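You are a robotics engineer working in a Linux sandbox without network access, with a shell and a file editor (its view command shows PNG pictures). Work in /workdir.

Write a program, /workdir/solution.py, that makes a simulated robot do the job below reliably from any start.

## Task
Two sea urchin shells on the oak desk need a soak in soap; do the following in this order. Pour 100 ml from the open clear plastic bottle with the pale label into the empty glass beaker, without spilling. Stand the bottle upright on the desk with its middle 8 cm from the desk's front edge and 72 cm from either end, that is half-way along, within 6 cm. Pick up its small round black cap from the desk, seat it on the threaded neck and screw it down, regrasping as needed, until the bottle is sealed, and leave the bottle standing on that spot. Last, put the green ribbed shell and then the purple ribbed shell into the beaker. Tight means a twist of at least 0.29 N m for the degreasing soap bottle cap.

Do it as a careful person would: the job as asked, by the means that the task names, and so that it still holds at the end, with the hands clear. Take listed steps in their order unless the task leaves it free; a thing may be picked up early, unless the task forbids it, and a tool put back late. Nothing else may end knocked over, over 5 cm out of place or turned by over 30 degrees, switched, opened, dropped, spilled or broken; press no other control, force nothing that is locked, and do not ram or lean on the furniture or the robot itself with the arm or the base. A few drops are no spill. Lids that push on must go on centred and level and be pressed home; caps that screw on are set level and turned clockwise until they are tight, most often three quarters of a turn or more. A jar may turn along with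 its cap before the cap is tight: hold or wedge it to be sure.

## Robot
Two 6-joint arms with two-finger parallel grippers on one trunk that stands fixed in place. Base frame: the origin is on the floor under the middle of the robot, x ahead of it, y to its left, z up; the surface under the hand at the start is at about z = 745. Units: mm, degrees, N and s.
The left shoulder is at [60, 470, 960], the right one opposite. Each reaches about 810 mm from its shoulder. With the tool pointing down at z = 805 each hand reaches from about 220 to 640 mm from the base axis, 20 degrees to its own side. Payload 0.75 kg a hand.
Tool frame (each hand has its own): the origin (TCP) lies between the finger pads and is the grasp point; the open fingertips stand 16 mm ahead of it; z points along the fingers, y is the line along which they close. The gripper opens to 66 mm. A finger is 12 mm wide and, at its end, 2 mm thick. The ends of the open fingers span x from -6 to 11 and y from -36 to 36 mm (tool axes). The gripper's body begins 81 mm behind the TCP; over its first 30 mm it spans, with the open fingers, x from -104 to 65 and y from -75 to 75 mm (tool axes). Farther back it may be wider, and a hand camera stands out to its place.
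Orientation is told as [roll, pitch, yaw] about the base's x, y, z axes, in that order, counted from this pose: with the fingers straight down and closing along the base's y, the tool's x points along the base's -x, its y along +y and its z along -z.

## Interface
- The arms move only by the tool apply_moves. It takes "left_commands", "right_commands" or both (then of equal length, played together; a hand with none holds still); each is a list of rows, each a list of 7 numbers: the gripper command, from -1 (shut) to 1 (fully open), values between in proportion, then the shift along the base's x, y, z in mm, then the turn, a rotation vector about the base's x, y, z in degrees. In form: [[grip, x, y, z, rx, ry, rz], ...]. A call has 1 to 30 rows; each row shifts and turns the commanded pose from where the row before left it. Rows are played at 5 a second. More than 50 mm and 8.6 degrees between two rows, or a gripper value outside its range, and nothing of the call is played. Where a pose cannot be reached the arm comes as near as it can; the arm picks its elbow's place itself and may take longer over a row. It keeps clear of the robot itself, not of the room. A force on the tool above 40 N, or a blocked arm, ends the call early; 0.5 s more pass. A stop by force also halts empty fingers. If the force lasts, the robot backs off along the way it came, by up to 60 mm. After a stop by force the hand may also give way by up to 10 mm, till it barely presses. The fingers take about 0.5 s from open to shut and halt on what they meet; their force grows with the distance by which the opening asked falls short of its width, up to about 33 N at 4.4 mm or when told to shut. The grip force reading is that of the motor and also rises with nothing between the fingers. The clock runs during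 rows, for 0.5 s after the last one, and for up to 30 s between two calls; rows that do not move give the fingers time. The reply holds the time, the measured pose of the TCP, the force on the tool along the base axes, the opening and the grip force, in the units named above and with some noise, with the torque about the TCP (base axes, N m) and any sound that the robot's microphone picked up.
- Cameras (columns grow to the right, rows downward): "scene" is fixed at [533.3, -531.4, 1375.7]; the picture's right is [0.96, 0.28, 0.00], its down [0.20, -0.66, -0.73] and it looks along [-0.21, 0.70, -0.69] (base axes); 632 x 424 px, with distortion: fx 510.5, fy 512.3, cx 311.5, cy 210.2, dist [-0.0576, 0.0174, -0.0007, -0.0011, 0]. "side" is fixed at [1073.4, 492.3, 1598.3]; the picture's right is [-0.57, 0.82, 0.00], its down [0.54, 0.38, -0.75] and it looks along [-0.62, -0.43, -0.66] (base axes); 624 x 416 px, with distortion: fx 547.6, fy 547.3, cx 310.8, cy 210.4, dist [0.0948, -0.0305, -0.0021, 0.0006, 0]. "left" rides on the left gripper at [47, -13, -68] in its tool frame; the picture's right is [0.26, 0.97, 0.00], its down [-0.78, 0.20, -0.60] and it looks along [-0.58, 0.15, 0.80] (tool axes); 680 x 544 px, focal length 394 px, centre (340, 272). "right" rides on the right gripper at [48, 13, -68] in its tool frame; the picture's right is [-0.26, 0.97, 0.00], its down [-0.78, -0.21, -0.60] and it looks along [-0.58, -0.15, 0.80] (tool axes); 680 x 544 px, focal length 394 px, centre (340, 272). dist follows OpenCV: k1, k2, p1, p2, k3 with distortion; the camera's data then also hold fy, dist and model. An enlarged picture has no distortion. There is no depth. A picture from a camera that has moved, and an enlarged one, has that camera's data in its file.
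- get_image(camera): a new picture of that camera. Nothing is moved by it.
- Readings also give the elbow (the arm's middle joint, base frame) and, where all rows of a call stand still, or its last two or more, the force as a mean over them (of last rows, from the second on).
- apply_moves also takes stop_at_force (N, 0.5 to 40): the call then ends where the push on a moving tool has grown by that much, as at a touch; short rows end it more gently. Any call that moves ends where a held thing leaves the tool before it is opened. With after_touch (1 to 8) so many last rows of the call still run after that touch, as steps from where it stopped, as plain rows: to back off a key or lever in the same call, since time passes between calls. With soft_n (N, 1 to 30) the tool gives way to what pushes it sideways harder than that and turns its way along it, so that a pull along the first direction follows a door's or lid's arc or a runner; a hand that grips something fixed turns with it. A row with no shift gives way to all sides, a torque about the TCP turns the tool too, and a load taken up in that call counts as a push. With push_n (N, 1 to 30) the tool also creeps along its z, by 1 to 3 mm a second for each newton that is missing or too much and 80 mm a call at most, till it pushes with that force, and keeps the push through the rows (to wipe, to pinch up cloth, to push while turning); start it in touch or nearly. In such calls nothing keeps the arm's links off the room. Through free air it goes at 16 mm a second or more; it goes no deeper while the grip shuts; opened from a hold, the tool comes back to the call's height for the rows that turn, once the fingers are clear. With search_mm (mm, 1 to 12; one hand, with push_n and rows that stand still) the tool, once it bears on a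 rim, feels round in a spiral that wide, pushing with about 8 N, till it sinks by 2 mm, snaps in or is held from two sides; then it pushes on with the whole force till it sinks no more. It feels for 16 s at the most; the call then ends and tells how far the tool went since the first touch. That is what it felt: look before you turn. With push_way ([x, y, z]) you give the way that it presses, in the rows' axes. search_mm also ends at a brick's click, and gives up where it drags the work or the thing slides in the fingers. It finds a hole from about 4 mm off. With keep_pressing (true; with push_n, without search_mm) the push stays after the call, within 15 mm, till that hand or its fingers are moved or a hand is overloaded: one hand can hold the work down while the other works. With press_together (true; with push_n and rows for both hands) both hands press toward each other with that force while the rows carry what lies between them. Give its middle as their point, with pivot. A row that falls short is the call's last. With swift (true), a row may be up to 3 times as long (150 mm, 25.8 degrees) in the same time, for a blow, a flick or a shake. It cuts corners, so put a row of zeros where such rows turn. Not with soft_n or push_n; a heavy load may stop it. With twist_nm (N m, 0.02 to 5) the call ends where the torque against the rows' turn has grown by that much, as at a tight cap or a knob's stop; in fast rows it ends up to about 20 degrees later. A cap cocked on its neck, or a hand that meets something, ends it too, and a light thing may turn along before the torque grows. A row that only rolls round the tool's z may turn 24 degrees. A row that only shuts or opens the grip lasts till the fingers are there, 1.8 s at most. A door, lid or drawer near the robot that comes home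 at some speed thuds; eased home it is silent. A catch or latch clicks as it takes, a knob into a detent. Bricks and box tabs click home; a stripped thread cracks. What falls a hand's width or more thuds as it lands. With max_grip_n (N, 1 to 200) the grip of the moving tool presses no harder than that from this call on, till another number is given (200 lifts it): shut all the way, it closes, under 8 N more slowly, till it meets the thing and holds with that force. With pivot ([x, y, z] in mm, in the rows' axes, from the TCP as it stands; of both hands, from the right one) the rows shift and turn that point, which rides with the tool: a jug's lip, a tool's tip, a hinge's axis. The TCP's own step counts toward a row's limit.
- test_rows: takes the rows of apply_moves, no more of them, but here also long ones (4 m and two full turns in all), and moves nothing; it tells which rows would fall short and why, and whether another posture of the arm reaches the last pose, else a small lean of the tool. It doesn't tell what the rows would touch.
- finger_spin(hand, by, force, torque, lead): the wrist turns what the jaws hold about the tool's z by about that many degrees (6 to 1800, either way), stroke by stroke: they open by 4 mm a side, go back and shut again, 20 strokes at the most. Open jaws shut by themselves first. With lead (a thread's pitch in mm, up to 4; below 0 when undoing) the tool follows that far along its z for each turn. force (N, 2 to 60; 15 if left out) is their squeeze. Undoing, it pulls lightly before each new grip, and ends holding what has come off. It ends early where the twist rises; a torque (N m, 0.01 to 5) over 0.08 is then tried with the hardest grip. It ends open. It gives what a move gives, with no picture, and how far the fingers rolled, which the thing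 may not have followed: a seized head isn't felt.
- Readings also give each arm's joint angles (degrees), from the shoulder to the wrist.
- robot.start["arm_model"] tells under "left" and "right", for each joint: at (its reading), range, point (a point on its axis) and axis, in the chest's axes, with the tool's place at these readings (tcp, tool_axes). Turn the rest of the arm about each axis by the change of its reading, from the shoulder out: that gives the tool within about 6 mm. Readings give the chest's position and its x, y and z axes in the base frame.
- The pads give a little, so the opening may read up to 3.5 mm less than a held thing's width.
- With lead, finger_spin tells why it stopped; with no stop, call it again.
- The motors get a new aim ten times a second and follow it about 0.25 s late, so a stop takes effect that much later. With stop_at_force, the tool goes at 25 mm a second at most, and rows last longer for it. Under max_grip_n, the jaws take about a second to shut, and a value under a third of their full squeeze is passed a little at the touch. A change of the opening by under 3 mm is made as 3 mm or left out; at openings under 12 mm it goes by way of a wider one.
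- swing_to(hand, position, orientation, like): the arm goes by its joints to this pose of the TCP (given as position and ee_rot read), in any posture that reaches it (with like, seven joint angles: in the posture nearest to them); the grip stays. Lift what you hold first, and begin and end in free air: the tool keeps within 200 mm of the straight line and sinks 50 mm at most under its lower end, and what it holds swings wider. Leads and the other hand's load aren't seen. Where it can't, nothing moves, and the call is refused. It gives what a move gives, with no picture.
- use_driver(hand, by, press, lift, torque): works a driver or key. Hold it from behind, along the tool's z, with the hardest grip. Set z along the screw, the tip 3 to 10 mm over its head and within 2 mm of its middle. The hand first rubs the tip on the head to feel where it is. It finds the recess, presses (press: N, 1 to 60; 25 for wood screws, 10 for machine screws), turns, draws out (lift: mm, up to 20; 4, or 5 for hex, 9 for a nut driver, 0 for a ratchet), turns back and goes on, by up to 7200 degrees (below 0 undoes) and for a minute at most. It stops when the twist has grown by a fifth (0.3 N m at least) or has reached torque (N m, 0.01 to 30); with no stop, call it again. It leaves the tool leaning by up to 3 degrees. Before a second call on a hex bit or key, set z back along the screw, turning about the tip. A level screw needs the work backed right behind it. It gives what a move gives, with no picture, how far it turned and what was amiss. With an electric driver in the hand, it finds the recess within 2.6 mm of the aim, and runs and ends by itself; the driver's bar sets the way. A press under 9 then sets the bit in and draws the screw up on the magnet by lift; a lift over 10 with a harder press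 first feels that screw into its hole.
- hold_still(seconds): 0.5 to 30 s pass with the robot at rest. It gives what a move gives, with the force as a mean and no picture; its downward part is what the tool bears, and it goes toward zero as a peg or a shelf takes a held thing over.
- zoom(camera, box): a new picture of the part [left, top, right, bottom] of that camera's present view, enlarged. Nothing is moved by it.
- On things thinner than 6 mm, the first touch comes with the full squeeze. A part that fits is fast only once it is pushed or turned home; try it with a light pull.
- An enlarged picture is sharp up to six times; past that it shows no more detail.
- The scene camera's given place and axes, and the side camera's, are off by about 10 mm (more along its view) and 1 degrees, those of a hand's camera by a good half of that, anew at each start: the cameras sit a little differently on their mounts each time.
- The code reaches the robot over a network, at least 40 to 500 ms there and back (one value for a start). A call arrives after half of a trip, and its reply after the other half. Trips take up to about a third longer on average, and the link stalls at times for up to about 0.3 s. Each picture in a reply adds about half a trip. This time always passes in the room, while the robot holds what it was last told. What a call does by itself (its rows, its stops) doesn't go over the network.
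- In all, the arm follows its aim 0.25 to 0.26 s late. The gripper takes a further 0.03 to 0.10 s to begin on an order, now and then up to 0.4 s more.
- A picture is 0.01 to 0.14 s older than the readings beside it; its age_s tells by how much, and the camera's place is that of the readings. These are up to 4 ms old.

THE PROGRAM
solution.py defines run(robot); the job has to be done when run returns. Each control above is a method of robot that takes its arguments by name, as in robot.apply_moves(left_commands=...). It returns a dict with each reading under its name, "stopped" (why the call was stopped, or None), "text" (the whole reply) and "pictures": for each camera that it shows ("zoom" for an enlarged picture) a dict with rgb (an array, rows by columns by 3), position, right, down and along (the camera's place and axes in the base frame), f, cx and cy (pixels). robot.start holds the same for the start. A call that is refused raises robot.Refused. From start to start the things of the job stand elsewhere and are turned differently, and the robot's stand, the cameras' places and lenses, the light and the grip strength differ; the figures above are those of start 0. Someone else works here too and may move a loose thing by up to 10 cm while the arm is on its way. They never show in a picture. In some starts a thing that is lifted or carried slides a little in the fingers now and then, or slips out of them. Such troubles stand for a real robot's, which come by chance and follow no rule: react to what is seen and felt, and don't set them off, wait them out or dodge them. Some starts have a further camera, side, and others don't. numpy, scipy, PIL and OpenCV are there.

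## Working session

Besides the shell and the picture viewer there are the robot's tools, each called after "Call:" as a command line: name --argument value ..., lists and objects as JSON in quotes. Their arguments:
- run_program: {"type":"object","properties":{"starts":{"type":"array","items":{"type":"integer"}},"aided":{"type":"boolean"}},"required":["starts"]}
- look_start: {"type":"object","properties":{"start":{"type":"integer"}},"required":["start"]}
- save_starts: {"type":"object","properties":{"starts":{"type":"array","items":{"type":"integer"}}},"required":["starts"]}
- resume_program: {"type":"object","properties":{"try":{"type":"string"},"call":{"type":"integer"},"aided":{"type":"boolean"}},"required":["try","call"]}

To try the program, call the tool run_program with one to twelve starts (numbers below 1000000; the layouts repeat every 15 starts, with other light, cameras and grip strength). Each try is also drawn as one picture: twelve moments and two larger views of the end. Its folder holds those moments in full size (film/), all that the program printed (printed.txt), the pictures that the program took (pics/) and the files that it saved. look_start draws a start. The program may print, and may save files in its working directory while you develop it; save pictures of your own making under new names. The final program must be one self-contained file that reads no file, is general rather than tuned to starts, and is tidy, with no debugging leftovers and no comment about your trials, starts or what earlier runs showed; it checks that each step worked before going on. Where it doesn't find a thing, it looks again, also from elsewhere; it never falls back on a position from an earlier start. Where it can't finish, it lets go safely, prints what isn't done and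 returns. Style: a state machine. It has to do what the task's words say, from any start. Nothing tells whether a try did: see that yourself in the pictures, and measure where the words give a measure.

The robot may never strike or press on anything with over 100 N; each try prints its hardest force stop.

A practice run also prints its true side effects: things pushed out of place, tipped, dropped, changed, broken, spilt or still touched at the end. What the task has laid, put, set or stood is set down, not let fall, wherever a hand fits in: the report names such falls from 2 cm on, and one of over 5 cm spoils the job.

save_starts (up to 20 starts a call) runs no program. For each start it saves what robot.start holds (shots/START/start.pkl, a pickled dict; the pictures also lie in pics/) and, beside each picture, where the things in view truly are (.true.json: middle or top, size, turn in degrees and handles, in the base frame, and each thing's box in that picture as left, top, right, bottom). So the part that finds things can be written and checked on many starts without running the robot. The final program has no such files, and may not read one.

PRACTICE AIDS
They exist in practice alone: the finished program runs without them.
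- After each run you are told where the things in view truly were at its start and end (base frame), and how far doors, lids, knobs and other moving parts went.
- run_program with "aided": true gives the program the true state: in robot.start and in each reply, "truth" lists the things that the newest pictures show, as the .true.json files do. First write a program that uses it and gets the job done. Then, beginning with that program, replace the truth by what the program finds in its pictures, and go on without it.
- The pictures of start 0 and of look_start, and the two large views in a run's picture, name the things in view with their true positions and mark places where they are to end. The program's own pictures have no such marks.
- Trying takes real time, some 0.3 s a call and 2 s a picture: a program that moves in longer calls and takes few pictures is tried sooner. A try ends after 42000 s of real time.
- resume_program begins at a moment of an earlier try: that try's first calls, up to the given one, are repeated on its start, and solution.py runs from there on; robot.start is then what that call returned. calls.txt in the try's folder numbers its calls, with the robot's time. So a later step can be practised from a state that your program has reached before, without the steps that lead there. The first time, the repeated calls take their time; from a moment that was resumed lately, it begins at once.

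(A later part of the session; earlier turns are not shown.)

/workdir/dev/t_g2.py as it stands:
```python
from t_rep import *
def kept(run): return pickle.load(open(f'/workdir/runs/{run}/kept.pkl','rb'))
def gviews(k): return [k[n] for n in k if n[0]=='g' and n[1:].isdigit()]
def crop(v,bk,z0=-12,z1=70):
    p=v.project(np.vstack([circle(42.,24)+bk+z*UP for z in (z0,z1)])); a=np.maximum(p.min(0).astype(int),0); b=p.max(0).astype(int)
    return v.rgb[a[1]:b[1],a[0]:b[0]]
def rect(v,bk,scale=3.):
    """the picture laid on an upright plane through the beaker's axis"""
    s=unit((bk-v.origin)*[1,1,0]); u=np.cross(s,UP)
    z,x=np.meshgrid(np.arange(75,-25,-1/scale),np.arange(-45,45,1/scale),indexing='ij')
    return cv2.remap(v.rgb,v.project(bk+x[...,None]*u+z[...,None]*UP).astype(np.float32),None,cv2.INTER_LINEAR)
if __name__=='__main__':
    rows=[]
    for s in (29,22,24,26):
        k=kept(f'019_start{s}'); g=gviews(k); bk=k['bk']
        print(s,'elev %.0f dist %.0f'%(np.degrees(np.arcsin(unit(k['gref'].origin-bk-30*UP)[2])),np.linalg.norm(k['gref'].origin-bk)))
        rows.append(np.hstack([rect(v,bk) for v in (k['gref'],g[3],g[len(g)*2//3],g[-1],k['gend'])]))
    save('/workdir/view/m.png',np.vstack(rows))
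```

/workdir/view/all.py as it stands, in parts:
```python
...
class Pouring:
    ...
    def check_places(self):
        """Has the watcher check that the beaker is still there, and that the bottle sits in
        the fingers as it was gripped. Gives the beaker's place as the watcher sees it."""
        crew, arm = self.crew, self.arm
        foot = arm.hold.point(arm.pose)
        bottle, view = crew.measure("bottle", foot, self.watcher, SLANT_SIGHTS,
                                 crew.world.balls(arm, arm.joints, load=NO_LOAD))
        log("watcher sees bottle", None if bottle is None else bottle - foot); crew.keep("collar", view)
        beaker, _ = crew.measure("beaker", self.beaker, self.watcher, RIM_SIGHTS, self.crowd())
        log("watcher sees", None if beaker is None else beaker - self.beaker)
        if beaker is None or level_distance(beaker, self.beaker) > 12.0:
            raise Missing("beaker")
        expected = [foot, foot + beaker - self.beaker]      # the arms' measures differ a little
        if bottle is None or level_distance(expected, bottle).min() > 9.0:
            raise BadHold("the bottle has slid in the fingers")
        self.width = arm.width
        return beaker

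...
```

View /workdir/view/m.png

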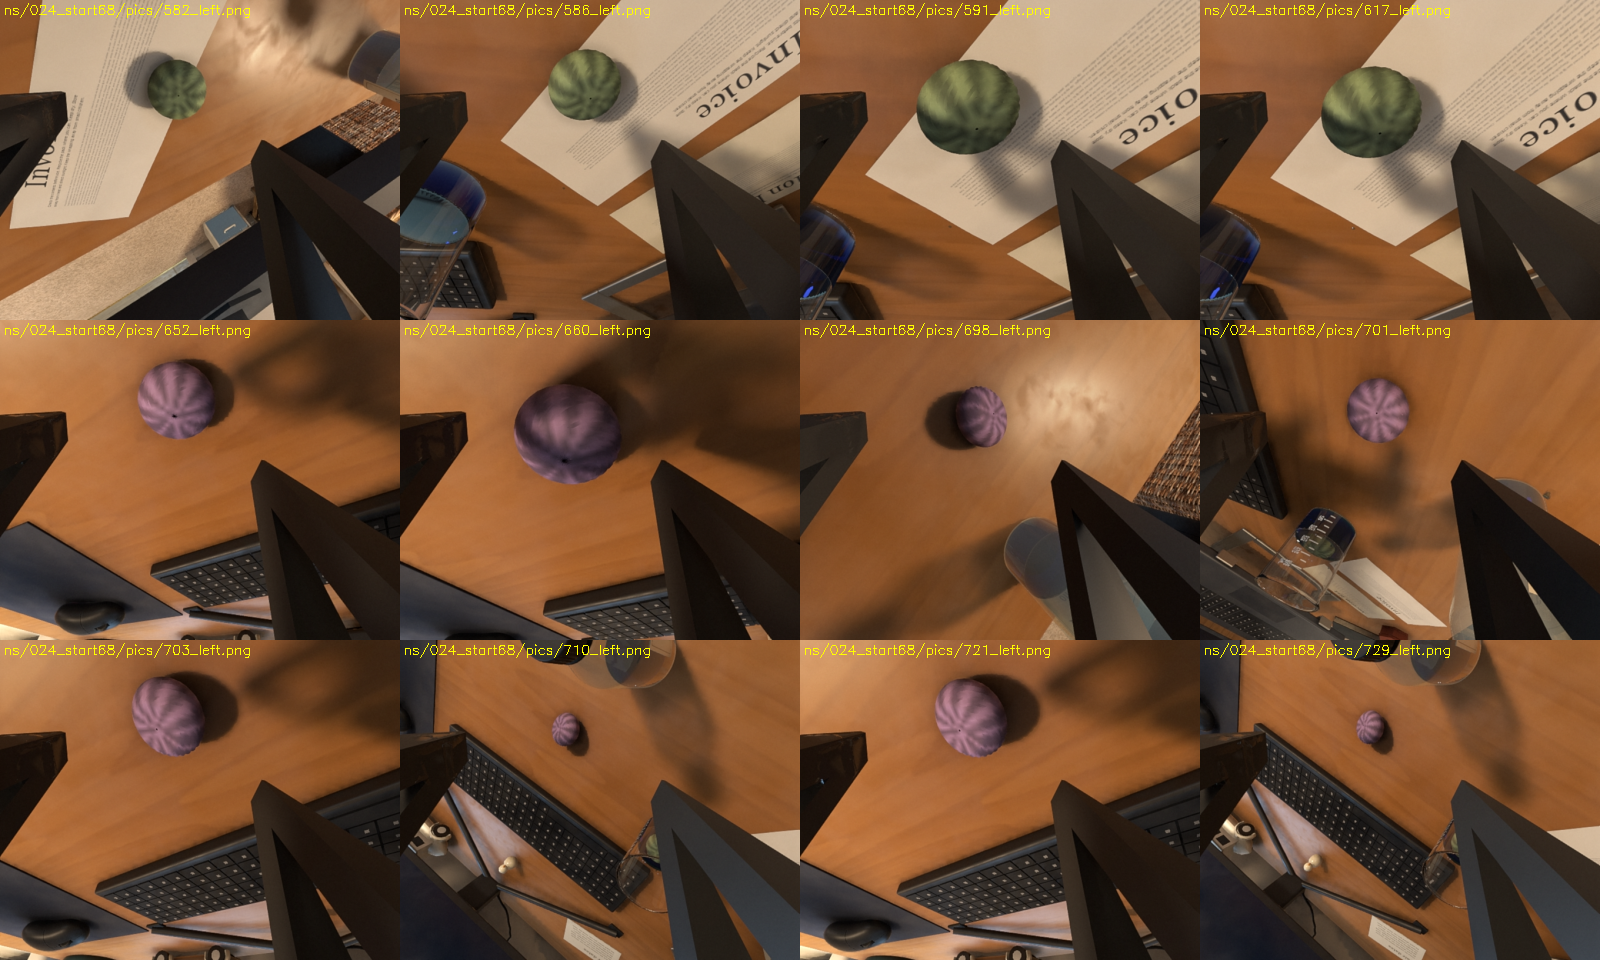

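```bash
cd /workdir && cat src/p70_crew.py src/p40_rig.py; sed -n 1,110p src/p60_world.py
```

```text
# ---------------------------------------------------------------------------
# Moving among the things, and keeping track of them
# ---------------------------------------------------------------------------

# The left hand's survey poses (x, y, z, azimuth, dip); the right hand's are their mirror.
SURVEY = [(330, 300, 1090, -30, 105), (330, 120, 1080, 20, 100), (450, 180, 1000, 100, 95),
          (350, 420, 1100, 45, 80), (300, 200, 1000, 0, 60), (330, 30, 980, -30, 80),
          (380, 260, 990, -85, 55), (400, 100, 1040, -90, 95), (470, 170, 1000, -170, 90),
          (420, 250, 980, -20, 100)]
# From how far (mm) and how steeply (degrees) things are looked at.
CLOSE_SIGHTS = (170.0, 220.0, 280.0, 350.0, 430.0), (42.0, 55.0, 70.0, 85.0)
RIM_SIGHTS = (220.0, 280.0, 350.0, 430.0, 520.0, 600.0), (35.0, 45.0, 55.0, 70.0, 85.0)
SLANT_SIGHTS = (220.0, 280.0, 350.0, 430.0, 520.0), (26.0, 35.0, 45.0, 52.0)
FAR_SIGHTS = (330.0, 390.0, 450.0), (55.0, 70.0, 85.0)
WORK_AREA = np.array([(215.0, -460.0), (760.0, 500.0)])


def around(place, reach):
    return place[:2] - reach, place[:2] + reach


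class Crew(Rig):
    """Both arms with their knowledge of the desk."""

    def __init__(self, robot):
        super().__init__(robot)
        self.world = World(self.arms)
        self.calibration = Calibration(self.arms)
        self.shapes = dict(SHAPES)

    def go(self, arm, joints, within=None):
        """Takes the arm to this posture through free air."""
        path = self.world.route(arm, joints)
        if path is None:
            raise Setback(f"the {arm.name} arm has no free way")
        self.follow(arm, path, rest=3)
        if within:
            self.settle(arm, joints, within)

    def park(self, arm):
        if joint_distance(arm.joints, arm.home) > 5.0:
            self.go(arm, arm.home)

    def glide(self, arm, place, axes=None, speed=12.0, rest=2):
        """Moves the tool straight to a pose, with no regard to what it may touch."""
        poses = [arm.pose, (place, arm.pose[1] if axes is None else axes)]
        path = arm.kin.straight(poses, np.sign(arm.joints[4]))
        if np.isnan(path).any():
            raise Setback(f"the {arm.name} arm cannot reach that far")
        self.follow(arm, path, speed, rest)

    def look_at(self, arm, target, distances, elevations, ignore=(), unlike=(), crowd=None):
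        """A picture of target from a near vantage, away from those of the views in unlike."""
        joints, eyes = self.world.vantages(arm, target, distances, elevations, ignore, crowd)
        cost = (joint_distance(joints, arm.joints) + 0.5 * np.linalg.norm(eyes - target, axis=1)
                + 400.0 * (0.8 - unit(eyes - target)[:, 2]).clip(0.0)
                + 3.0 * (BENT_ELBOW - joints[:, 2]).clip(0.0))
        for view in unlike:
            likeness = unit(eyes - target) @ unit(view.origin - target)
            cost += np.interp(likeness, (0.6, 0.95, 1.0), (0.0, 100.0, 400.0))
        for choice in joints[np.argsort(cost)[:4]]:
            path = self.world.route(arm, choice)
            if path is not None:
                self.follow(arm, path, rest=4)
                arm.learn()
                return self.look(arm)
        return None

    def nearest_first(self, place):
        return sorted(self.arms, key=lambda arm: level_distance(arm.kin.shoulder, place))

    def calibrate(self):
        for arm in self.arms:
            self.park(arm)
        for arm in self.arms:
            for x, y, z, azimuth, dip in SURVEY:
                joints = arm.kin.inverse(np.array([x, arm.side * y, z], float),
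                                         tool_axes(arm.side * azimuth, dip))
                self.follow(arm, [joints], speed=35.0, rest=4)
                arm.learn()
                self.calibration.add(self.look(arm))
            self.follow(arm, [arm.home], speed=35.0)
        self.calibration.solve()

    def spot(self, name, views, foot_z, area=WORK_AREA, free=LEVEL):
        """Where the views show the thing standing at this height, or None."""
        shape, best, found = self.shapes[name], 0.0, None
        for rough, score in scan(shape, views, *area, foot_z + shape.height):
            centre, fit, seen = refine(shape, views, rough, free=free)
            log("spot", name, len(views), centre, "%.2f %.2f %.1f" % (score, fit, seen))
            if (fit > (shape.least_fit if seen > 1.5 else shape.sure_fit) and seen > 0.7
                    and score * fit > best and self.world.plausible(name, centre)):
                best, found = score * fit, centre - shape.height * UP
        return found

    def find_things(self):
        """Looks for all things in the survey's pictures, and notes the desk's height."""
        world = self.world
        for name in SHAPES:
            foot = self.spot(name, self.calibration.views, world.top, free=np.eye(3))
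            if foot is not None:
                world.places[name] = foot
                world.top = np.median([foot[2] for foot in world.places.values()])
        if not world.places:
            raise Setback("none of the things was found")

    def search(self, name, busy=()):
        """Looks for the thing from higher up: round its last place, then all over the desk."""
        world, views = self.world, []
        last = world.places.get(name)
        tour = [] if last is None else [(last, around(last, 160.0))] * 3
        tour += [(world.desk.point(along, depth), WORK_AREA) for depth in (200.0, 110.0, 280.0)
                 for along in (40.0, -120.0, 200.0, -280.0)]
        for target, area in tour:
            for arm in self.nearest_first(target):
                view = None if arm in busy else self.look_at(arm, target, *FAR_SIGHTS, (name,),
                                                             views[-2:])
                if view:
                    views.append(view)
                    self.park(arm)
                    for some in (views[-1:], views[-3:]):
                        foot = self.spot(name, some, world.top, area)
                        if foot is not None:
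                            world.places[name] = foot
                            return True
                    break
        return False

    def measure(self, name, foot, arm, sights=CLOSE_SIGHTS, crowd=None):
        """Where this arm's camera sees the thing that should be at foot (None if it does
        not), and the last picture that it took."""
        shape, views, found = self.shapes[name], [], None
        centre = foot + shape.height * UP
        while found is None and len(views) < 3:
            view = self.look_at(arm, centre, *sights, (name,), views, crowd)
            if view is None:
                raise Setback(f"the {arm.name} hand gets no sight of the {name}")
            if np.linalg.norm(view.origin - centre) > 250.0:
                close = self.zoom(view, centre + circle(shape.radius + 30.0, 8))
                found = self.spot(name, [close], foot[2], around(foot, 15.0))
                if found is not None:
                    return found, close
            views.append(view)
            found = self.spot(name, [view], foot[2], around(foot, 130.0))
            if found is None and len(views) > 1:
                found = self.spot(name, views, foot[2], around(foot, 130.0))
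        return found, views[-1]

    def locate(self, name, arm):
        """Notes the thing's place as this arm's camera sees it, and gives the picture."""
        noted = self.world.places[name]
        foot, view = self.measure(name, noted, arm)
        if foot is None:
            raise Missing(name)
        self.world.places[name] = foot
        if level_distance(foot, noted) > 20.0:
            raise Setback(f"the {name} has been moved")
        return view

    def find_desk(self):
        """Finds the front edge, then looks along it until an end of it is clear."""
        things = np.array(list(self.world.places.values()))
        views = list(self.calibration.views)
        point, inward = front_edge(views, things, self.world.top)
        self.world.desk = Desk(point + SPOT_DEPTH * inward, inward)
        along = np.cross(UP, inward)
        point = point + along * ((things.mean(axis=0) - point) @ along)
        for out in (750.0, -750.0, 880.0, -880.0, 620.0, -620.0):
            target = point + out * along
            arm = self.nearest_first(target)[0]
            view = self.look_at(arm, target, (430, 520, 610, 700), (42, 50, 60, 75))
            if view:
                views.append(view)
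                self.park(arm)
                middle, sure = edge_middle(views, point, inward)
                log("desk", out, middle + SPOT_DEPTH * inward, sure)
                if sure:
                    self.world.desk.spot = middle + SPOT_DEPTH * inward
                    return
        raise Setback("the ends of the desk were not found")

# ---------------------------------------------------------------------------
# Moving and looking
# ---------------------------------------------------------------------------

LEAST_BEND = 9.0            # of the wrist, for rows to steer it
BENT_ELBOW = 65.0           # with a straighter arm, friction reads as a large force


class Rig:
    """The robot's controls in terms of true joint angles and true camera poses."""

    def __init__(self, robot):
        self.robot = robot
        self.arms = [Arm(name, robot.start) for name in ("left", "right")]
        self.reply = robot.start

    def other(self, arm):
        return self.arms[1 - self.arms.index(arm)]

    def call(self, control, **arguments):
        try:
            self.reply = getattr(self.robot, control)(**arguments)
        except self.robot.Refused as refusal:
            raise Setback(f"{control} was refused: {refusal}") from None
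        for arm in self.arms:
            arm.read(self.reply)
        return self.reply

    def send(self, arm, orders, rest=0, **options):
        """Plays orders, then rest rows at the last one. The friction of an outstretched arm
        can read as a force that stops it; then it goes on from there, a few times at most."""
        orders, stops = np.vstack([orders, np.tile(orders[-1], (rest, 1))]), 0
        while len(orders):
            part, orders = np.split(arm.playable(orders), [30])
            self.call("apply_moves", **{arm.name + "_commands": arm.rows(part)}, **options)
            arm.order = part[-1]
            why = self.reply["stopped"] or (arm.astray and "it did not follow its orders")
            if why:
                log("STOP", why[:60], arm.order, arm.motor)
                self.anchor(arm)
                stops += 1
                if "left the tool" in why and arm.hold:
                    raise Missing(arm.hold.name, "has slipped out of the fingers")
                if "force" not in why or arm.joints[2] > BENT_ELBOW or stops > 5:
                    raise Setback(f"the {arm.name} arm was stopped: {why}")
                orders = np.vstack([part[joint_distance(part, arm.order).argmin():], orders])

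    def feel_down(self, arm):
        """Presses down lightly and feels round until what the hand holds sinks."""
        self.call("apply_moves", **{arm.name + "_commands": arm.rows([arm.order] * 4)},
                  push_n=10.0, search_mm=6.0, push_way=[0, 0, -1])
        log(self.reply["stopped"], self.reply["text"].splitlines()[-1])
        self.anchor(arm)

    def anchor(self, arm):
        """Gives the arm a known order where it is, after the robot has changed its order."""
        arm.resync()
        with contextlib.suppress(Setback):
            self.swing(arm, arm.order)

    def swing(self, arm, order):
        """Takes the arm by its joints to this order, which must be near."""
        place, axes = arm.kin.forward(order)
        orientation = Rotation.from_matrix(axes @ TOOL_DOWN.T).as_euler("xyz", degrees=True)
        self.call("swing_to", hand=arm.name, position=place.tolist(),
                  orientation=orientation.tolist(), like=arm.kin.to_reading(order))
        arm.order = order
        if self.reply["stopped"]:
            arm.resync()
            raise Setback(f"the {arm.name} arm was stopped: {self.reply['stopped']}")

    def follow(self, arm, path, speed=30.0, rest=1):
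        """Moves through the joint angles of path, at up to speed mm a row. Rows cannot
        steer a wrist that is nearly straight, so there the arm goes by short swings."""
        path = np.vstack([arm.joints, path])
        fine = np.vstack([np.linspace(a, b, 8, endpoint=False) for a, b in zip(path, path[1:])]
                         + [path[-1:]])
        places, axes = arm.kin.forward(fine)
        travel = np.linalg.norm(np.diff(places, axis=0), axis=1)
        turn = np.maximum(np.abs(np.diff(fine, axis=0)).max(axis=1), to_turned(axes))
        along = np.r_[0.0, np.cumsum(np.maximum(travel, 4.5 * turn) + 1e-6)]
        count = int(np.ceil(along[-1] / speed + 1.0))
        pace = np.minimum(np.minimum(np.arange(count) + 1, count - np.arange(count)), 2)
        stations = np.cumsum(pace) / pace.sum() * along[-1]
        orders = arm.orders_along(resampled(fine, along, stations))
        straight = np.abs(np.r_[arm.order[4], orders[:, 4]]) < LEAST_BEND - 2.0
        straight = straight[:-1] | straight[1:]
        for part in np.split(np.arange(count), np.flatnonzero(np.diff(straight)) + 1):
            if straight[part[0]]:
                for piece in np.array_split(part, len(part) // 4 + 1):
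                    self.swing(arm, orders[piece[-1]])
            else:
                self.send(arm, orders[part], rest if part[-1] == count - 1 else 0)

    def settle(self, arm, joints, within=0.8):
        """Corrects the arm, in free air, until its tool is within so many mm of the aim."""
        place, axes = arm.kin.forward(joints)
        for _ in range(6):
            arm.learn()
            now_place, now_axes = arm.pose
            if (np.linalg.norm(now_place - place) < within
                    and np.linalg.norm(to_rotvec(now_axes @ axes.T)) < 0.6 * within):
                return
            self.send(arm, arm.orders_along([joints]), rest=3)

    def pause(self, seconds):
        self.call("hold_still", seconds=seconds)

    def set_grip(self, arm, opening, force=200.0):
        """Opens the fingers to so many mm; 0 shuts them on what they meet."""
        arm.grip = float(np.clip(opening / 33.0 - 1.0, -1.0, 1.0))
        self.send(arm, arm.order[None], rest=6 if opening == 0 else 3, max_grip_n=force)

    def look(self, arm):
        return View(self.robot.get_image(camera=arm.name)["pictures"][arm.name], arm)

    def zoom(self, view, points):
        """An enlarged picture of these points, from the hand camera that took view."""
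        pixels = view.project(points)
        size = view.rgb.shape[1::-1]
        half = np.maximum(np.ptp(pixels, axis=0) / 2.0 + 4.0, np.array(size) / 12.0)
        middle = (pixels.min(axis=0) + pixels.max(axis=0)) / 2.0
        box = np.clip([middle - half, middle + half], 0, size)
        if np.any(box[1] - box[0] < 30.0):
            return view
        reply = self.robot.zoom(camera=view.arm.name, box=box.astype(int).ravel().tolist())
        return View(reply["pictures"]["zoom"], view.arm)



# ---------------------------------------------------------------------------
# Keeping clear
# ---------------------------------------------------------------------------

# Balls (x, y, z, radius) that cover one open finger and the rest of the hand, tool axes.
FINGER_BALLS = np.array([(3, 35, 12, 5), (1, 38, 0, 9), (7, 42, -17, 10), (-7, 42, -17, 10),
                         (10, 46, -35, 11), (-13, 46, -35, 11), (14, 49, -54, 13),
                         (-17, 49, -54, 13), (8, 49, -70, 14), (-9, 49, -70, 14)], float)
HAND_BALLS = np.array([(-2, y, -93, 26) for y in (-54, -27, 0, 27, 54)]
                      + [(-5, 0, -125, 35), (-7, 0, -160, 35), (0, 0, -200, 42),
                         (-85, 0, -113, 31), (-50, 0, -120, 20)], float)
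# Upright cylinders (radius, height) that cover each thing.
SOLIDS = {"bottle": [(30, 115), (24, 132), (17, 162)], "beaker": [(39, 95)], "cap": [(17, 16)],
          "green shell": [(21, 24)], "purple shell": [(22, 25)]}
PLATE = np.array([(-230, -595, 785), (190, 595, 835)], float)   # the arms stand on it
# How high office things are, by depth behind the front edge: papers, then keyboards.
CLUTTER = (250.0, 290.0), (4.0, 18.0)
WORK_DEPTH = 490.0          # tall ones stand farther back than this
LEAST_ELBOW = 37.0
UNREACHABLE = -1000.0


@dataclass
class Desk:
    spot: np.ndarray        # where the bottle is to stand
    inward: np.ndarray

    def depth(self, points):
        """How far these points lie behind the front edge."""
        return (points - self.spot) @ self.inward + SPOT_DEPTH

    def point(self, along, depth):
        """The points so far to the left of the desk's middle and behind its front edge."""
        return (self.spot + np.multiply.outer(along, np.cross(UP, self.inward))
                + np.multiply.outer(depth - SPOT_DEPTH, self.inward))


class World:
    """Where things stand, and which poses and paths keep clear of them."""

    def __init__(self, arms):
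        self.arms = arms
        self.top = DESK_HEIGHT
        self.desk = None
        self.places = {}    # the middle of the foot of each thing that stands on the desk
        self.random = np.random.default_rng(0)

    def leeway(self, name, feet):
        """The gap between the thing, if it stood at each of feet, and the nearest other."""
        gaps = [level_distance(feet, foot) - SOLIDS[name][0][0] - SOLIDS[other][0][0]
                for other, foot in self.places.items() if other != name]
        return np.min([np.full(feet.shape[:-1], np.inf), *gaps], axis=0)

    def plausible(self, name, place):
        """Whether the thing can be there: on the desk, and not inside another thing."""
        return ((self.desk is None or 0.0 < self.desk.depth(place) < WORK_DEPTH - 100.0)
                and self.leeway(name, place) > -15.0)

    def fits(self, name, foot):
        """Whether the thing stands at foot already, or has room to be stood there."""
        return np.array_equal(self.places.get(name), foot) or self.leeway(name, foot) > 12.0

    def free_spots(self, name):
        """Bare places near the desk's front for a thing; those nearest to both arms first."""
        feet = self.desk.point(*grid(np.arange(-340.0, 121.0, 30.0), np.arange(70.0, 201.0, 30.0)))
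        feet[:, 2] = self.top
        leeway = self.leeway(name, feet)
        reach = np.max([level_distance(feet, arm.kin.shoulder) for arm in self.arms], axis=0)
        order = np.argsort(reach + 2.0 * (80.0 - leeway).clip(0.0))
        return feet[order[leeway[order] > 30.0]]

    def imagined(self, name, foot):
        """The world as it would be with the thing standing at foot."""
        world = copy.copy(self)
        world.places = {**self.places, name: foot}
        return world

    @staticmethod
    def balls(arm, joints, opening=None, load=None):
        """Centres and radii of balls over the arm, and how many of them, at the head of
        the list, belong to its fingers and their load."""
        finger = FINGER_BALLS + [0, (arm.width if opening is None else opening) / 2 - 33, 0, 0]
        load = arm.load if load is None else load
        camera = np.r_[arm.camera + [4.0, 0.0, -9.0], 18.0]
        local = np.vstack([finger, finger * [1, -1, 1, 1], load, HAND_BALLS, camera])
        place, axes, elbow, wrist = (part[..., None, :] for part in arm.kin.chain(joints))
        share = np.linspace(0.0, 0.85, 6)[:, None]
        centres = np.concatenate([place + local[:, :3] @ flipped(axes[..., 0, :]),
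                                  elbow + share * (wrist - elbow),
                                  elbow + 0.6 * share * (arm.kin.shoulder - elbow)], axis=-2)
        return centres, np.r_[local[:, 3], [38.0] * 6, [45.0] * 6], 2 * len(finger) + len(load)

    def gaps(self, centres, radii, ignore=(), crowd=None):
        """How far each ball is from the nearest thing, or ball of the crowd."""
        gap = np.linalg.norm(centres - centres.clip(*PLATE), axis=-1)
        for name, foot in self.places.items():
            if name not in ignore:
                apart = level_distance(centres, foot)
                for radius, height in SOLIDS[name]:
                    out, up = apart - radius, centres[..., 2] - foot[2] - height
                    gap = np.minimum(gap, np.hypot(out.clip(0), up.clip(0)))
        if crowd is not None:
            points = np.nan_to_num(centres).reshape(-1, 3)
            sizes = np.broadcast_to(crowd[1], crowd[0].shape[:-1]).ravel()
            apart = [(cdist(batch, crowd[0].reshape(-1, 3)) - sizes).min(axis=1)
                     for batch in np.array_split(points, len(points) // 2000 + 1)]
            gap = np.minimum(gap, np.concatenate(apart).reshape(gap.shape))
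        return gap - radii
```

```bash
cd /workdir && cat src/p85_cap.py src/p88_shell.py; grep -h "watcher sees bottle" runs/02[234]_*/out.txt | tr -d '\n' | sed 's/watcher sees bottle//g' | cut -c1-1500
```

```text
# ---------------------------------------------------------------------------
# Capping
# ---------------------------------------------------------------------------

COLLAR_DEPTH = BOTTLE_HEIGHT - SHAPES["bottle"].height
CAP_OUTLINE = Outline([(17.0, -7.8), (17.0, 7.0), (16.0, 8.0)])
NECK_OUTLINE = Outline([(17.0, -1.3), (17.0, 0.0)], [(14.0, 0.0), (14.0, 16.5)])
# Level holds of the standing bottle, which leave room over its neck.
STEADYING_HOLDS = [Hold.planned("bottle", dip, height, (0.0, 0.0, -2.0), -1.0)
                   for dip, height in ((9.0, 80.0), (16.0, 72.0))]


@dataclass
class CapWay:
    cost: float
    steadying: Grasp        # of the bottle, by the other hand
    hold: Hold              # of the cap
    stroke: np.ndarray      # the azimuths through which the hand turns the cap


def strokes(world, arm, hold, top, crowd):
    """The best stroke (cost, azimuths) by which this hold turns a cap on the bottle."""
    azimuths = bearing(top - arm.kin.shoulder) + np.arange(100.0, -101.0, -10.0)
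    feet = top + np.array([-14.0, 10.0, 35.0])[:, None] * UP
    joints = arm.kin.inverse(*hold.pose(feet, azimuths[:, None]), hold.bend)
    costs = way_cost(world, arm, joints, opening=50.0, load=NO_LOAD, crowd=crowd,
                     ignore=("bottle", "cap"))
    ways = [(costs[first:first + count].max() + 60.0 / (count - 1), azimuths[first:first + count])
            for count in (6, 8, 10, 13) for first in range(len(azimuths) - count + 1)]
    return min(ways, key=lambda way: way[0])


def cap_ways(world, foot):
    """Ways to steady the bottle that stands at foot with one hand and cap it with the other."""
    world, cap = world.imagined("bottle", foot), world.places["cap"]
    for holder, capper in itertools.permutations(world.arms):
        grasps = [(grasp_at(world, capper, hold, cap, extra).cost, extra, hold)
                  for hold, extra in fingertip_holds("cap")]
        grasps = sorted((g for g in grasps if np.isfinite(g[0])), key=lambda g: g[0])[:5]
        for steady in STEADYING_HOLDS:
            azimuths, costs = approaches(world, holder, steady, foot)
            for k in np.argsort(costs)[:np.isfinite(costs).sum()][:9:2]:
                joints = holder.kin.inverse(*steady.pose(foot, azimuths[k]), steady.bend)
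                crowd = world.balls(holder, joints, 56.0, NO_LOAD)
                for _, extra, hold in grasps:
                    cost, stroke = strokes(world, capper, hold, foot + BOTTLE_HEIGHT * UP, crowd)
                    if np.isfinite(cost):
                        cost = grasp_at(world, capper, hold, cap, cost + extra, crowd=crowd).cost
                        steadying = Grasp(costs[k], holder, steady, foot, azimuths[k])
                        yield CapWay(costs[k] + cost, steadying, hold, stroke)


def cap_in_hand(view, pose, hold):
    """Where the hand's own view shows the middle of the held cap, and by how much it has
    swivelled between the pads."""
    expected = hold.point(pose, SHAPES["cap"].height)
    fits = []
    for swivel, reach in itertools.product((0, -2, 2, -5, 5, -9, 9, -16, 16, -25, 25), (2.0, 10.0)):
        axis = pose[1] @ axis_turn(1, swivel) @ hold.axis
        middle, fit = CAP_OUTLINE.fit(view, expected, axis, reach)
        unlikely = 0.003 * abs(swivel) + 0.006 * np.linalg.norm(middle - expected)
        fits.append((fit - unlikely, middle, swivel))
    return max(fits, key=lambda fit: fit[0])[1:]


class Capping:
    """Seats the held cap on the bottle, which the other hand steadies, and screws it down."""

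    SEATED = -7.0           # a cap that is lower than this has slid over the neck
    AIM_SHORT = 0.5         # the arm yields outward as it bears down
    FIRM, TIGHT = 0.33, 0.55    # twists as read, which includes some of the wrist's friction
    LEAST_TURN, MOST_TURN = 95.0, 900.0

    def __init__(self, crew, arm, stroke):
        self.crew, self.arm, self.stroke = crew, arm, stroke
        self.hold, self.as_taken = arm.hold, replace(arm.hold)
        self.top = np.r_[crew.world.places["bottle"][:2], arm.hold.taken_from[2] + BOTTLE_HEIGHT]
        self.cap_height = None      # once it sits on the neck
        self.turned = self.turned_firmly = 0.0

    def pose(self, height, azimuth):
        """The tool's pose with the cap's lower edge this far over the bottle's top."""
        return self.hold.pose(self.top + height * UP, azimuth)

    def joints(self, height, azimuths):
        return self.arm.kin.inverse(*self.pose(height, np.array(azimuths)), self.hold.bend)

    @property
    def height(self):
        return (self.hold.point(self.arm.pose) - self.top)[2]

    @property
    def twist(self):
        """The torque with which the cap resists being turned."""
        along = self.arm.pose[1][:, 2]
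        return self.arm.moment @ along / along[2]

    def report(self, tag):
        arm = self.arm
        log(tag, "t %.0f" % self.crew.reply["t"], self.hold.point(arm.pose) - self.top, "az %.0f" % self.hold.azimuth(arm.pose[1]),
            "w", arm.width, self.crew.reply["stopped"], self.crew.tr("bottle"))

    def measure_cap(self):
        """Notes how the cap sits in the fingers; gives the picture, with the cap left out."""
        view, hold, (place, axes) = self.crew.look(self.arm), self.hold, self.arm.pose
        self.crew.keep("cap%d" % self.crew.robot.count, view)
        middle, swivel = cap_in_hand(view, (place, axes), hold)
        log("cap in hand", (middle - hold.point((place, axes), 8.0)) @ axes, swivel)
        hold.upright = hold.upright @ axis_turn(1, -swivel)
        hold.foot = (middle - place) @ axes - SHAPES["cap"].height * hold.axis
        if (np.linalg.norm(hold.foot - self.as_taken.foot) > 6.0
                or hold.axis @ self.as_taken.axis < 0.98):
            hold.upright, hold.foot = self.as_taken.upright, self.as_taken.foot
            raise BadHold("the cap has slid in the fingers")
        CAP_OUTLINE.hide(view, middle, axes @ hold.axis)
        return view

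    def line_up(self):
        """Brings the cap closely over the neck, measuring both in the same pictures."""
        arm, azimuth = self.arm, self.stroke[0]
        self.measure_cap()
        for height in (9.0, 4.0, 3.5, 3.0):
            self.crew.ease(arm, *self.pose(height, azimuth), within=0.15 * height)
            view = self.measure_cap()
            collar, fit = NECK_OUTLINE.fit(view, self.top - COLLAR_DEPTH * UP, UP, 6.0)
            log("neck", collar + COLLAR_DEPTH * UP - self.top, "%.2f" % fit)
            if fit > 0.45:
                self.top = collar + COLLAR_DEPTH * UP - self.AIM_SHORT * heading(azimuth)
            self.report("over")
            if self.height < 6.0 and level_distance(self.hold.point(arm.pose), self.top) < 0.6:
                return

    def wall_brightness(self, view):
        """How bright the view is where the lower half of the cap's wall should be."""
        edge = self.hold.point(self.arm.pose)
        wall = edge + 17.0 * heading(bearing(view.origin - edge) + np.arange(-45.0, 46.0, 3.0))
        pixels = view.project([wall + 3.0 * UP, wall + 6.0 * UP])
        return np.nanmean(sampled(tones(view), pixels)[..., 0])

    def lower(self):
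        """Lowers the cap, and tells whether it has slid over the neck, rather than given
        way in the fingers. If it bears on the rim, the hand feels for the way."""
        crew, arm, azimuth = self.crew, self.arm, self.stroke[0]
        dark = self.wall_brightness(crew.look(arm))
        crew.glide(arm, *self.pose(-9.0, azimuth), speed=2.5, rest=3)
        self.report("first")
        if self.height < -5.0:
            crew.glide(arm, *self.pose(-15.0, azimuth), speed=2.5, rest=3)
            self.report("seated")
        if self.height > self.SEATED:
            crew.feel_down(arm)
            self.report("searched")
        view = crew.look(arm); crew.keep("down%d" % crew.robot.count, view)
        _, swivel = cap_in_hand(view, arm.pose, self.hold)
        log("cap down", _ - 8.0 * UP - self.top, swivel, "wall %.2f %.2f" % (dark, self.wall_brightness(view)))
        return (self.height < self.SEATED and abs(swivel) < 10.0
                and self.wall_brightness(view) < dark + 0.3)

    def seat(self):
        """Sets the cap on the neck."""
        self.measure_cap()
        self.crew.carry(self.arm, *self.pose(32.0, self.stroke[0]))
        for _ in range(3):
            self.line_up()
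            if self.lower():
                self.arm.hold, self.cap_height = None, self.height
                return
            self.take_off()
        raise BadHold("the cap does not slide over the neck")

    def take_off(self):
        """Turns the cap back and lifts it off."""
        self.arm.hold = self.hold
        self.turn_back(self.height)
        self.crew.glide(self.arm, *self.pose(32.0, self.stroke[0]), speed=6.0)

    def turn_back(self, height):
        """Turns the hand about the neck to the start of its stroke."""
        middle = self.stroke.mean()
        now = middle + wrapped(self.hold.azimuth(self.arm.pose[1]) - middle)
        path = self.joints(height, np.linspace(now, self.stroke[0], 12))
        self.crew.follow(self.arm, path, rest=2)

    def regrip(self):
        """Takes hold of the cap on the neck at the start of a stroke."""
        crew, arm = self.crew, self.arm
        crew.set_grip(arm, 52.0)
        if np.linalg.norm(self.hold.point(arm.pose) - self.top) > 25.0:
            crew.go(arm, self.joints(35.0, self.stroke[0]), within=2.0)
            crew.ease(arm, *self.pose(self.cap_height, self.stroke[0]))
        self.turn_back(self.cap_height)
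        crew.settle(arm, self.joints(self.cap_height, self.stroke[0]), 1.0)
        crew.squeeze(arm, "cap", 200.0)

    def turn(self):
        """One stroke, pressing lightly; tells whether the cap is tight. If the fingers
        are too weak for TIGHT, they slip on the cap at a twist that is still enough."""
        azimuths = np.arange(self.stroke[0] - 5.0, self.stroke[-1] - 1.0, -5.0)
        path, twist, tight = self.joints(self.cap_height - 3.0, azimuths), 0.0, False
        trace = []
        while len(path) and not tight:
            part, path = np.split(path, [1 if twist > 0.2 else 3])
            self.crew.send(self.arm, self.arm.orders_along(part))
            before, twist = twist, self.twist
            self.turned += 5.0 * len(part)
            self.turned_firmly += 5.0 * (twist > self.FIRM)
            tight = (before > 0.2 and twist > self.TIGHT) or self.turned_firmly >= 25.0
            trace.append("%.0f:%.2f" % (self.turned, twist))
        log(*trace); self.report("turned")
        self.cap_height = max(self.height, self.cap_height - 1.3)
        return tight

    def screw(self):
        """Turns the cap stroke by stroke until it is tight."""
        self.regrip()
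        while not self.turn():
            if self.turned > self.MOST_TURN:
                self.take_off()
                raise BadHold("the cap does not take the thread")
            self.regrip()
        if self.turned < self.LEAST_TURN:
            self.take_off()
            raise BadHold("the cap is cocked")
        self.crew.set_grip(self.arm, 52.0)
        self.crew.keep("tight", self.crew.look(self.arm))


# ---------------------------------------------------------------------------
# Shells
# ---------------------------------------------------------------------------

RELEASE_PLAY = 5.0          # the fingers open by this much to let a shell go
RELAY_COST = 15.0
HOVER = 35.0                # a shell waits this far over the place where it is let go


def finger_points(opening):
    """Points along the outer edges of both fingers, tool axes."""
    table = np.array(FINGER[::-1], float)
    z = np.arange(-50.0, 17.0, 2.0)
    low, high, outer = (np.interp(z, table[:, 0], table[:, k]) for k in (1, 2, 4))
    return np.vstack([np.column_stack([x, side * (outer + opening / 2.0 - 33.0), z])
                      for x in (low, high) for side in (1.0, -1.0)])


def release_place(hold, axes, opening):
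    """Where the tool, turned like axes, holds a shell lowest in the beaker's mouth; from
    the beaker's foot."""
    middle = axes @ (hold.foot + SHAPES[hold.name].height * hold.axis)
    fingers = finger_points(opening + 1.0) @ axes.T - middle
    too_wide = np.hypot(fingers[:, 0], fingers[:, 1]) > Gauge.RADIUS - 3.0
    return (SHAPES["beaker"].height + 2.0 - fingers[too_wide, 2].min()) * UP - middle


@dataclass
class Drop:
    cost: float
    axes: np.ndarray
    bend: float


def drops(world, arm, hold):
    """Ways for this arm to lower a shell into the beaker's mouth."""
    beaker = world.places["beaker"]
    azimuths, awkward = azimuths_for(arm, beaker)
    for dip, bend in itertools.product((90.0, 80.0, 70.0, 60.0, 50.0, 42.0), (1.0, -1.0)):
        axes = tool_axes(azimuths, dip)
        offset = release_place(hold, tool_axes(0.0, dip), 47.0)
        places = beaker + axis_turn(2, azimuths) @ offset
        joints = arm.kin.inverse(places[:, None] + np.array([0.0, HOVER])[:, None] * UP,
                                 axes[:, None], bend)
        costs = awkward + (90.0 - dip) / 4.0 + way_cost(
            world, arm, joints, opening=48.0, load=NO_LOAD, ignore=("beaker", hold.name))
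        yield Drop(costs.min(), axes[costs.argmin()], bend)


def shows_afloat(view, name, beaker):
    """Whether the view shows this shell in the beaker, bright on the dark soap."""
    points = beaker + 38.0 * UP + np.array([circle(radius, 24) for radius in (8, 16, 22, 27)])
    tone = sampled(tones(view), view.project(points))
    log("afloat", name, np.mean((SHAPES[name].shade(tone) > 0.15) & (tone[..., 0] > 3.7)))
    return np.mean((SHAPES[name].shade(tone) > 0.15) & (tone[..., 0] > 3.7)) > 0.08


def best_grasp(world, arm, name, foot):
    return min((grasp_at(world, arm, hold, foot, extra) for hold, extra in fingertip_holds(name)),
               key=lambda way: way.cost)


@dataclass
class ShellWay:
    cost: float
    grasp: Grasp
    relay: Grasp | None     # how the shell is first laid down for the other hand


def shell_ways(world, name):
    for arm, other in itertools.permutations(world.arms):
        grasp = best_grasp(world, arm, name, world.places[name])
        direct, second = (min(drop.cost for drop in drops(world, hand, grasp.hold))
                          for hand in (arm, other))
        yield ShellWay(grasp.cost + direct, grasp, None)
        if np.isfinite(grasp.cost) and second + RELAY_COST < direct:
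            for foot in world.free_spots(name)[:5]:
                relay = grasp_at(world, arm, grasp.hold, foot)
                cost = relay.cost + best_grasp(world, other, name, foot).cost + second
                yield ShellWay(grasp.cost + cost + RELAY_COST, grasp, relay)

 [0.75 2.35 0.  ] [-3.95 -2.3   0.  ] [-1.85  0.65  0.  ] [-2.6  3.   0. ] [0.4  1.25 0.  ] [1.25 0.65 0.  ] [1.05 0.65 0.  ] [4.85 8.3  0.  ] [-1.9   2.55  0.  ] [-0.5  2.6  0. ] [-2.55  0.1   0.  ] [0.7 5.9 0. ] [-1.35  0.75  0.  ] [ 1.15 -1.15  0.  ] None [-1.25 -1.05  0.  ] [-0.4   4.95  0.  ] [3.   1.05 0.  ] [-2.55  7.3   0.  ] [-0.85 -1.65  0.  ] [-0.3  0.1  0. ] [-2.25 -0.3   0.  ] [-2.05  0.3   0.  ] [4.65 8.35 0.  ] [-0.5   1.05  0.  ] [-9.5   0.55  0.  ] None None [-9.45  1.5   0.  ] [1.35 3.   0.  ]
```

```bash
cd /workdir && cp solution.py /tmp/stub.py && cat > solution.py <<'E'
def run(robot):
    s=robot.start
    print({k:s[k] for k in ('t','right_position','right_width','right_gripper_force','right_force')})
    for c in ('scene','side','right'):
        r=robot.get_image(camera=c)
        print([{k:v for k,v in t.items() if k!='box'} for t in r.get('truth',[]) if 'bottle' in t['name'] or 'shell' in t['name']])
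E
```

```text
(no output)
```

Call:
resume_program --try "024_start57" --call 148 --aided true

```text
start 57: the program ran to its end; ended at 308 s after 3 calls; force stops 0; side effects: soap bottle tipped; soap bottle is still touched; picture: runs/025_start57/film.png
truly, at the start (base frame, mm): degreasing soap bottle middle [392.0, -66.0, 824.0], turned -62.0 degrees; lab beaker middle [606.0, -68.0, 792.0], turned 69.0 degrees; desk top top [672.0, -163.0, 745.0], turned -135.0 degrees; sea urchin shell middle [405.0, -285.0, 757.0], turned -108.0 degrees; sea urchin shell middle [535.0, -176.0, 757.0], turned 130.0 degrees; degreasing soap bottle cap middle [566.0, 99.0, 753.0], turned -135.0 degrees; mouse mat middle [340.0, -481.0, 746.0], turned -139.0 degrees; keyboard middle [658.0, -226.0, 753.0], turned -134.0 degrees; computer mouse middle [389.0, -502.0, 767.0], turned -65.0 degrees
truly, at the end (base frame, mm): degreasing soap bottle middle [606.0, -168.0, 811.0], turned -86.0 degrees; lab beaker middle [606.0, -68.0, 792.0], turned 69.0 degrees; desk top top [672.0, -163.0, 745.0], turned -135.0 degrees; sea urchin shell middle [405.0, -285.0, 757.0], turned -108.0 degrees; sea urchin shell middle [573.0, -220.0, 757.0], turned 113.0 degrees; keyboard middle [670.0, -236.0, 753.0], turned -133.0 degrees; china chick middle [760.0, -343.0, 766.0], turned -135.0 degrees; degreasing soap bottle cap middle [566.0, 99.0, 753.0], turned -135.0 degrees; wide monitor middle [784.0, -402.0, 981.0], turned -135.0 degrees; postcard middle [976.0, -219.0, 745.0], turned -120.0 degrees; folded invoice middle [735.0, 191.0, 745.0], its own corners [[675.0, 292.0, 745.0], [701.0, 79.0, 745.0], [796.0, 90.0, 745.0], [769.0, 304.0, 745.0]],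 100% lying open; leaflet middle [845.0, 195.0, 745.0], its own corners [[794.0, 290.0, 745.0], [811.0, 91.0, 745.0], [896.0, 99.0, 745.0], [879.0, 298.0, 745.0]], 100% lying open; computer mouse middle [389.0, -502.0, 767.0], turned -65.0 degrees
truly, parts that move: desk lamp shade turns from -10 (shut) to 45 (open) degrees: -0 at the start, -0 to -0 on the way, -0 at the end; desk lamp lower arm turns from -30 (shut) to 20 (open) degrees: -0 at the start, -0 to -0 on the way, -0 at the end; desk lamp switch turns from 0 (shut) to 50 (open) degrees: -0 at the start, -0 to -0 on the way, -0 at the end; earbud case lid turns from 0 (shut) to 110 (open) degrees: -0 at the start, -0 to -0 on the way, -0 at the end
{'t': 307.4, 'right_position': [646.0, -159.1, 845.5], 'right_width': 34.6, 'right_gripper_force': 21.3, 'right_force': [15.9, 9.0, -11.2]}
[{'name': 'degreasing soap bottle', 'centre': [606.0, -168.0, 811.0], 'size': [60.0, 60.0, 158.0], 'yaw': -86.0, 'tilt': 56, 'foot_top_z': [737.0, 886.0]}, {'name': 'sea urchin shell', 'centre': [405.0, -285.0, 757.0], 'size': [41.0, 41.0, 24.0], 'yaw': -108.0, 'tilt': 0, 'foot_top_z': [745.0, 768.0]}, {'name': 'sea urchin shell', 'centre': [573.0, -220.0, 757.0], 'size': [43.0, 43.0, 25.0], 'yaw': 113.0, 'tilt': 0, 'foot_top_z': [745.0, 770.0]}, {'name': 'degreasing soap bottle cap', 'centre': [566.0, 99.0, 753.0], 'size': [34.0, 34.0, 16.0], 'yaw': -135.0, 'tilt': 0, 'foot_top_z': [745.0, 761.0]}]
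[{'name': 'degreasing soap bottle', 'centre': [606.0, -168.0, 811.0], 'size': [60.0, 60.0, 158.0], 'yaw': -86.0, 'tilt': 56, 'foot_top_z': [737.0, 886.0]}, {'name': 'sea urchin shell', 'centre': [405.0, -285.0, 757.0], 'size': [41.0, 41.0, 24.0], 'yaw': -108.0, 'tilt': 0, 'foot_top_z': [745.0, 768.0]}, {'name': 'sea urchin shell', 'centre': [573.0, -220.0, 757.0], 'size': [43.0, 43.0, 25.0], 'yaw': 113.0, 'tilt': 0, 'foot_top_z': [745.0, 770.0]}, {'name': 'degreasing soap bottle cap', 'centre': [566.0, 99.0, 753.0], 'size': [34.0, 34.0, 16.0], 'yaw': -135.0, 'tilt': 0, 'foot_top_z': [745.0, 761.0]}]
[{'name': 'degreasing soap bottle', 'centre': [606.0, -168.0, 811.0], 'size': [60.0, 60.0, 158.0], 'yaw': -86.0, 'tilt': 56, 'foot_top_z': [737.0, 886.0]}, {'name': 'sea urchin shell', 'centre': [405.0, -285.0, 757.0], 'size': [41.0, 41.0, 24.0], 'yaw': -108.0, 'tilt': 0, 'foot_top_z': [745.0, 768.0]}, {'name': 'sea urchin shell', 'centre': [573.0, -220.0, 757.0], 'size': [43.0, 43.0, 25.0], 'yaw': 113.0, 'tilt': 0, 'foot_top_z': [745.0, 770.0]}, {'name': 'degreasing soap bottle cap', 'centre': [566.0, 99.0, 753.0], 'size': [34.0, 34.0, 16.0], 'yaw': -135.0, 'tilt': 0, 'foot_top_z': [745.0, 761.0]}]
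```

```bash
cd /workdir && cp /tmp/stub.py solution.py && cat dev/t_k.py; cd dev && python t_k.py 6 270 $(for s in 58 59 60 61 62 63 64 65 66; do echo 024_start$s:ownlifted 024_start$s:owncarried 024_start$s:owntilted 024_start$s:ownpoured; done | tr ' ' '\n' | grep -v ownpoured)
```

```text
from t_g2 import *
# t_k.py cols width run:key ...
ims=[]
for a in sys.argv[3:]:
    r,k=a.split(':'); ims.append(kept(r)[k].rgb)
w=int(sys.argv[2]); c=int(sys.argv[1]); ims=[cv2.resize(i,(w,w*4//5),interpolation=cv2.INTER_AREA) for i in ims]
while len(ims)%c: ims.append(0*ims[0])
save('/workdir/view/m.png',np.vstack([np.hstack(ims[i:i+c]) for i in range(0,len(ims),c)]))
```

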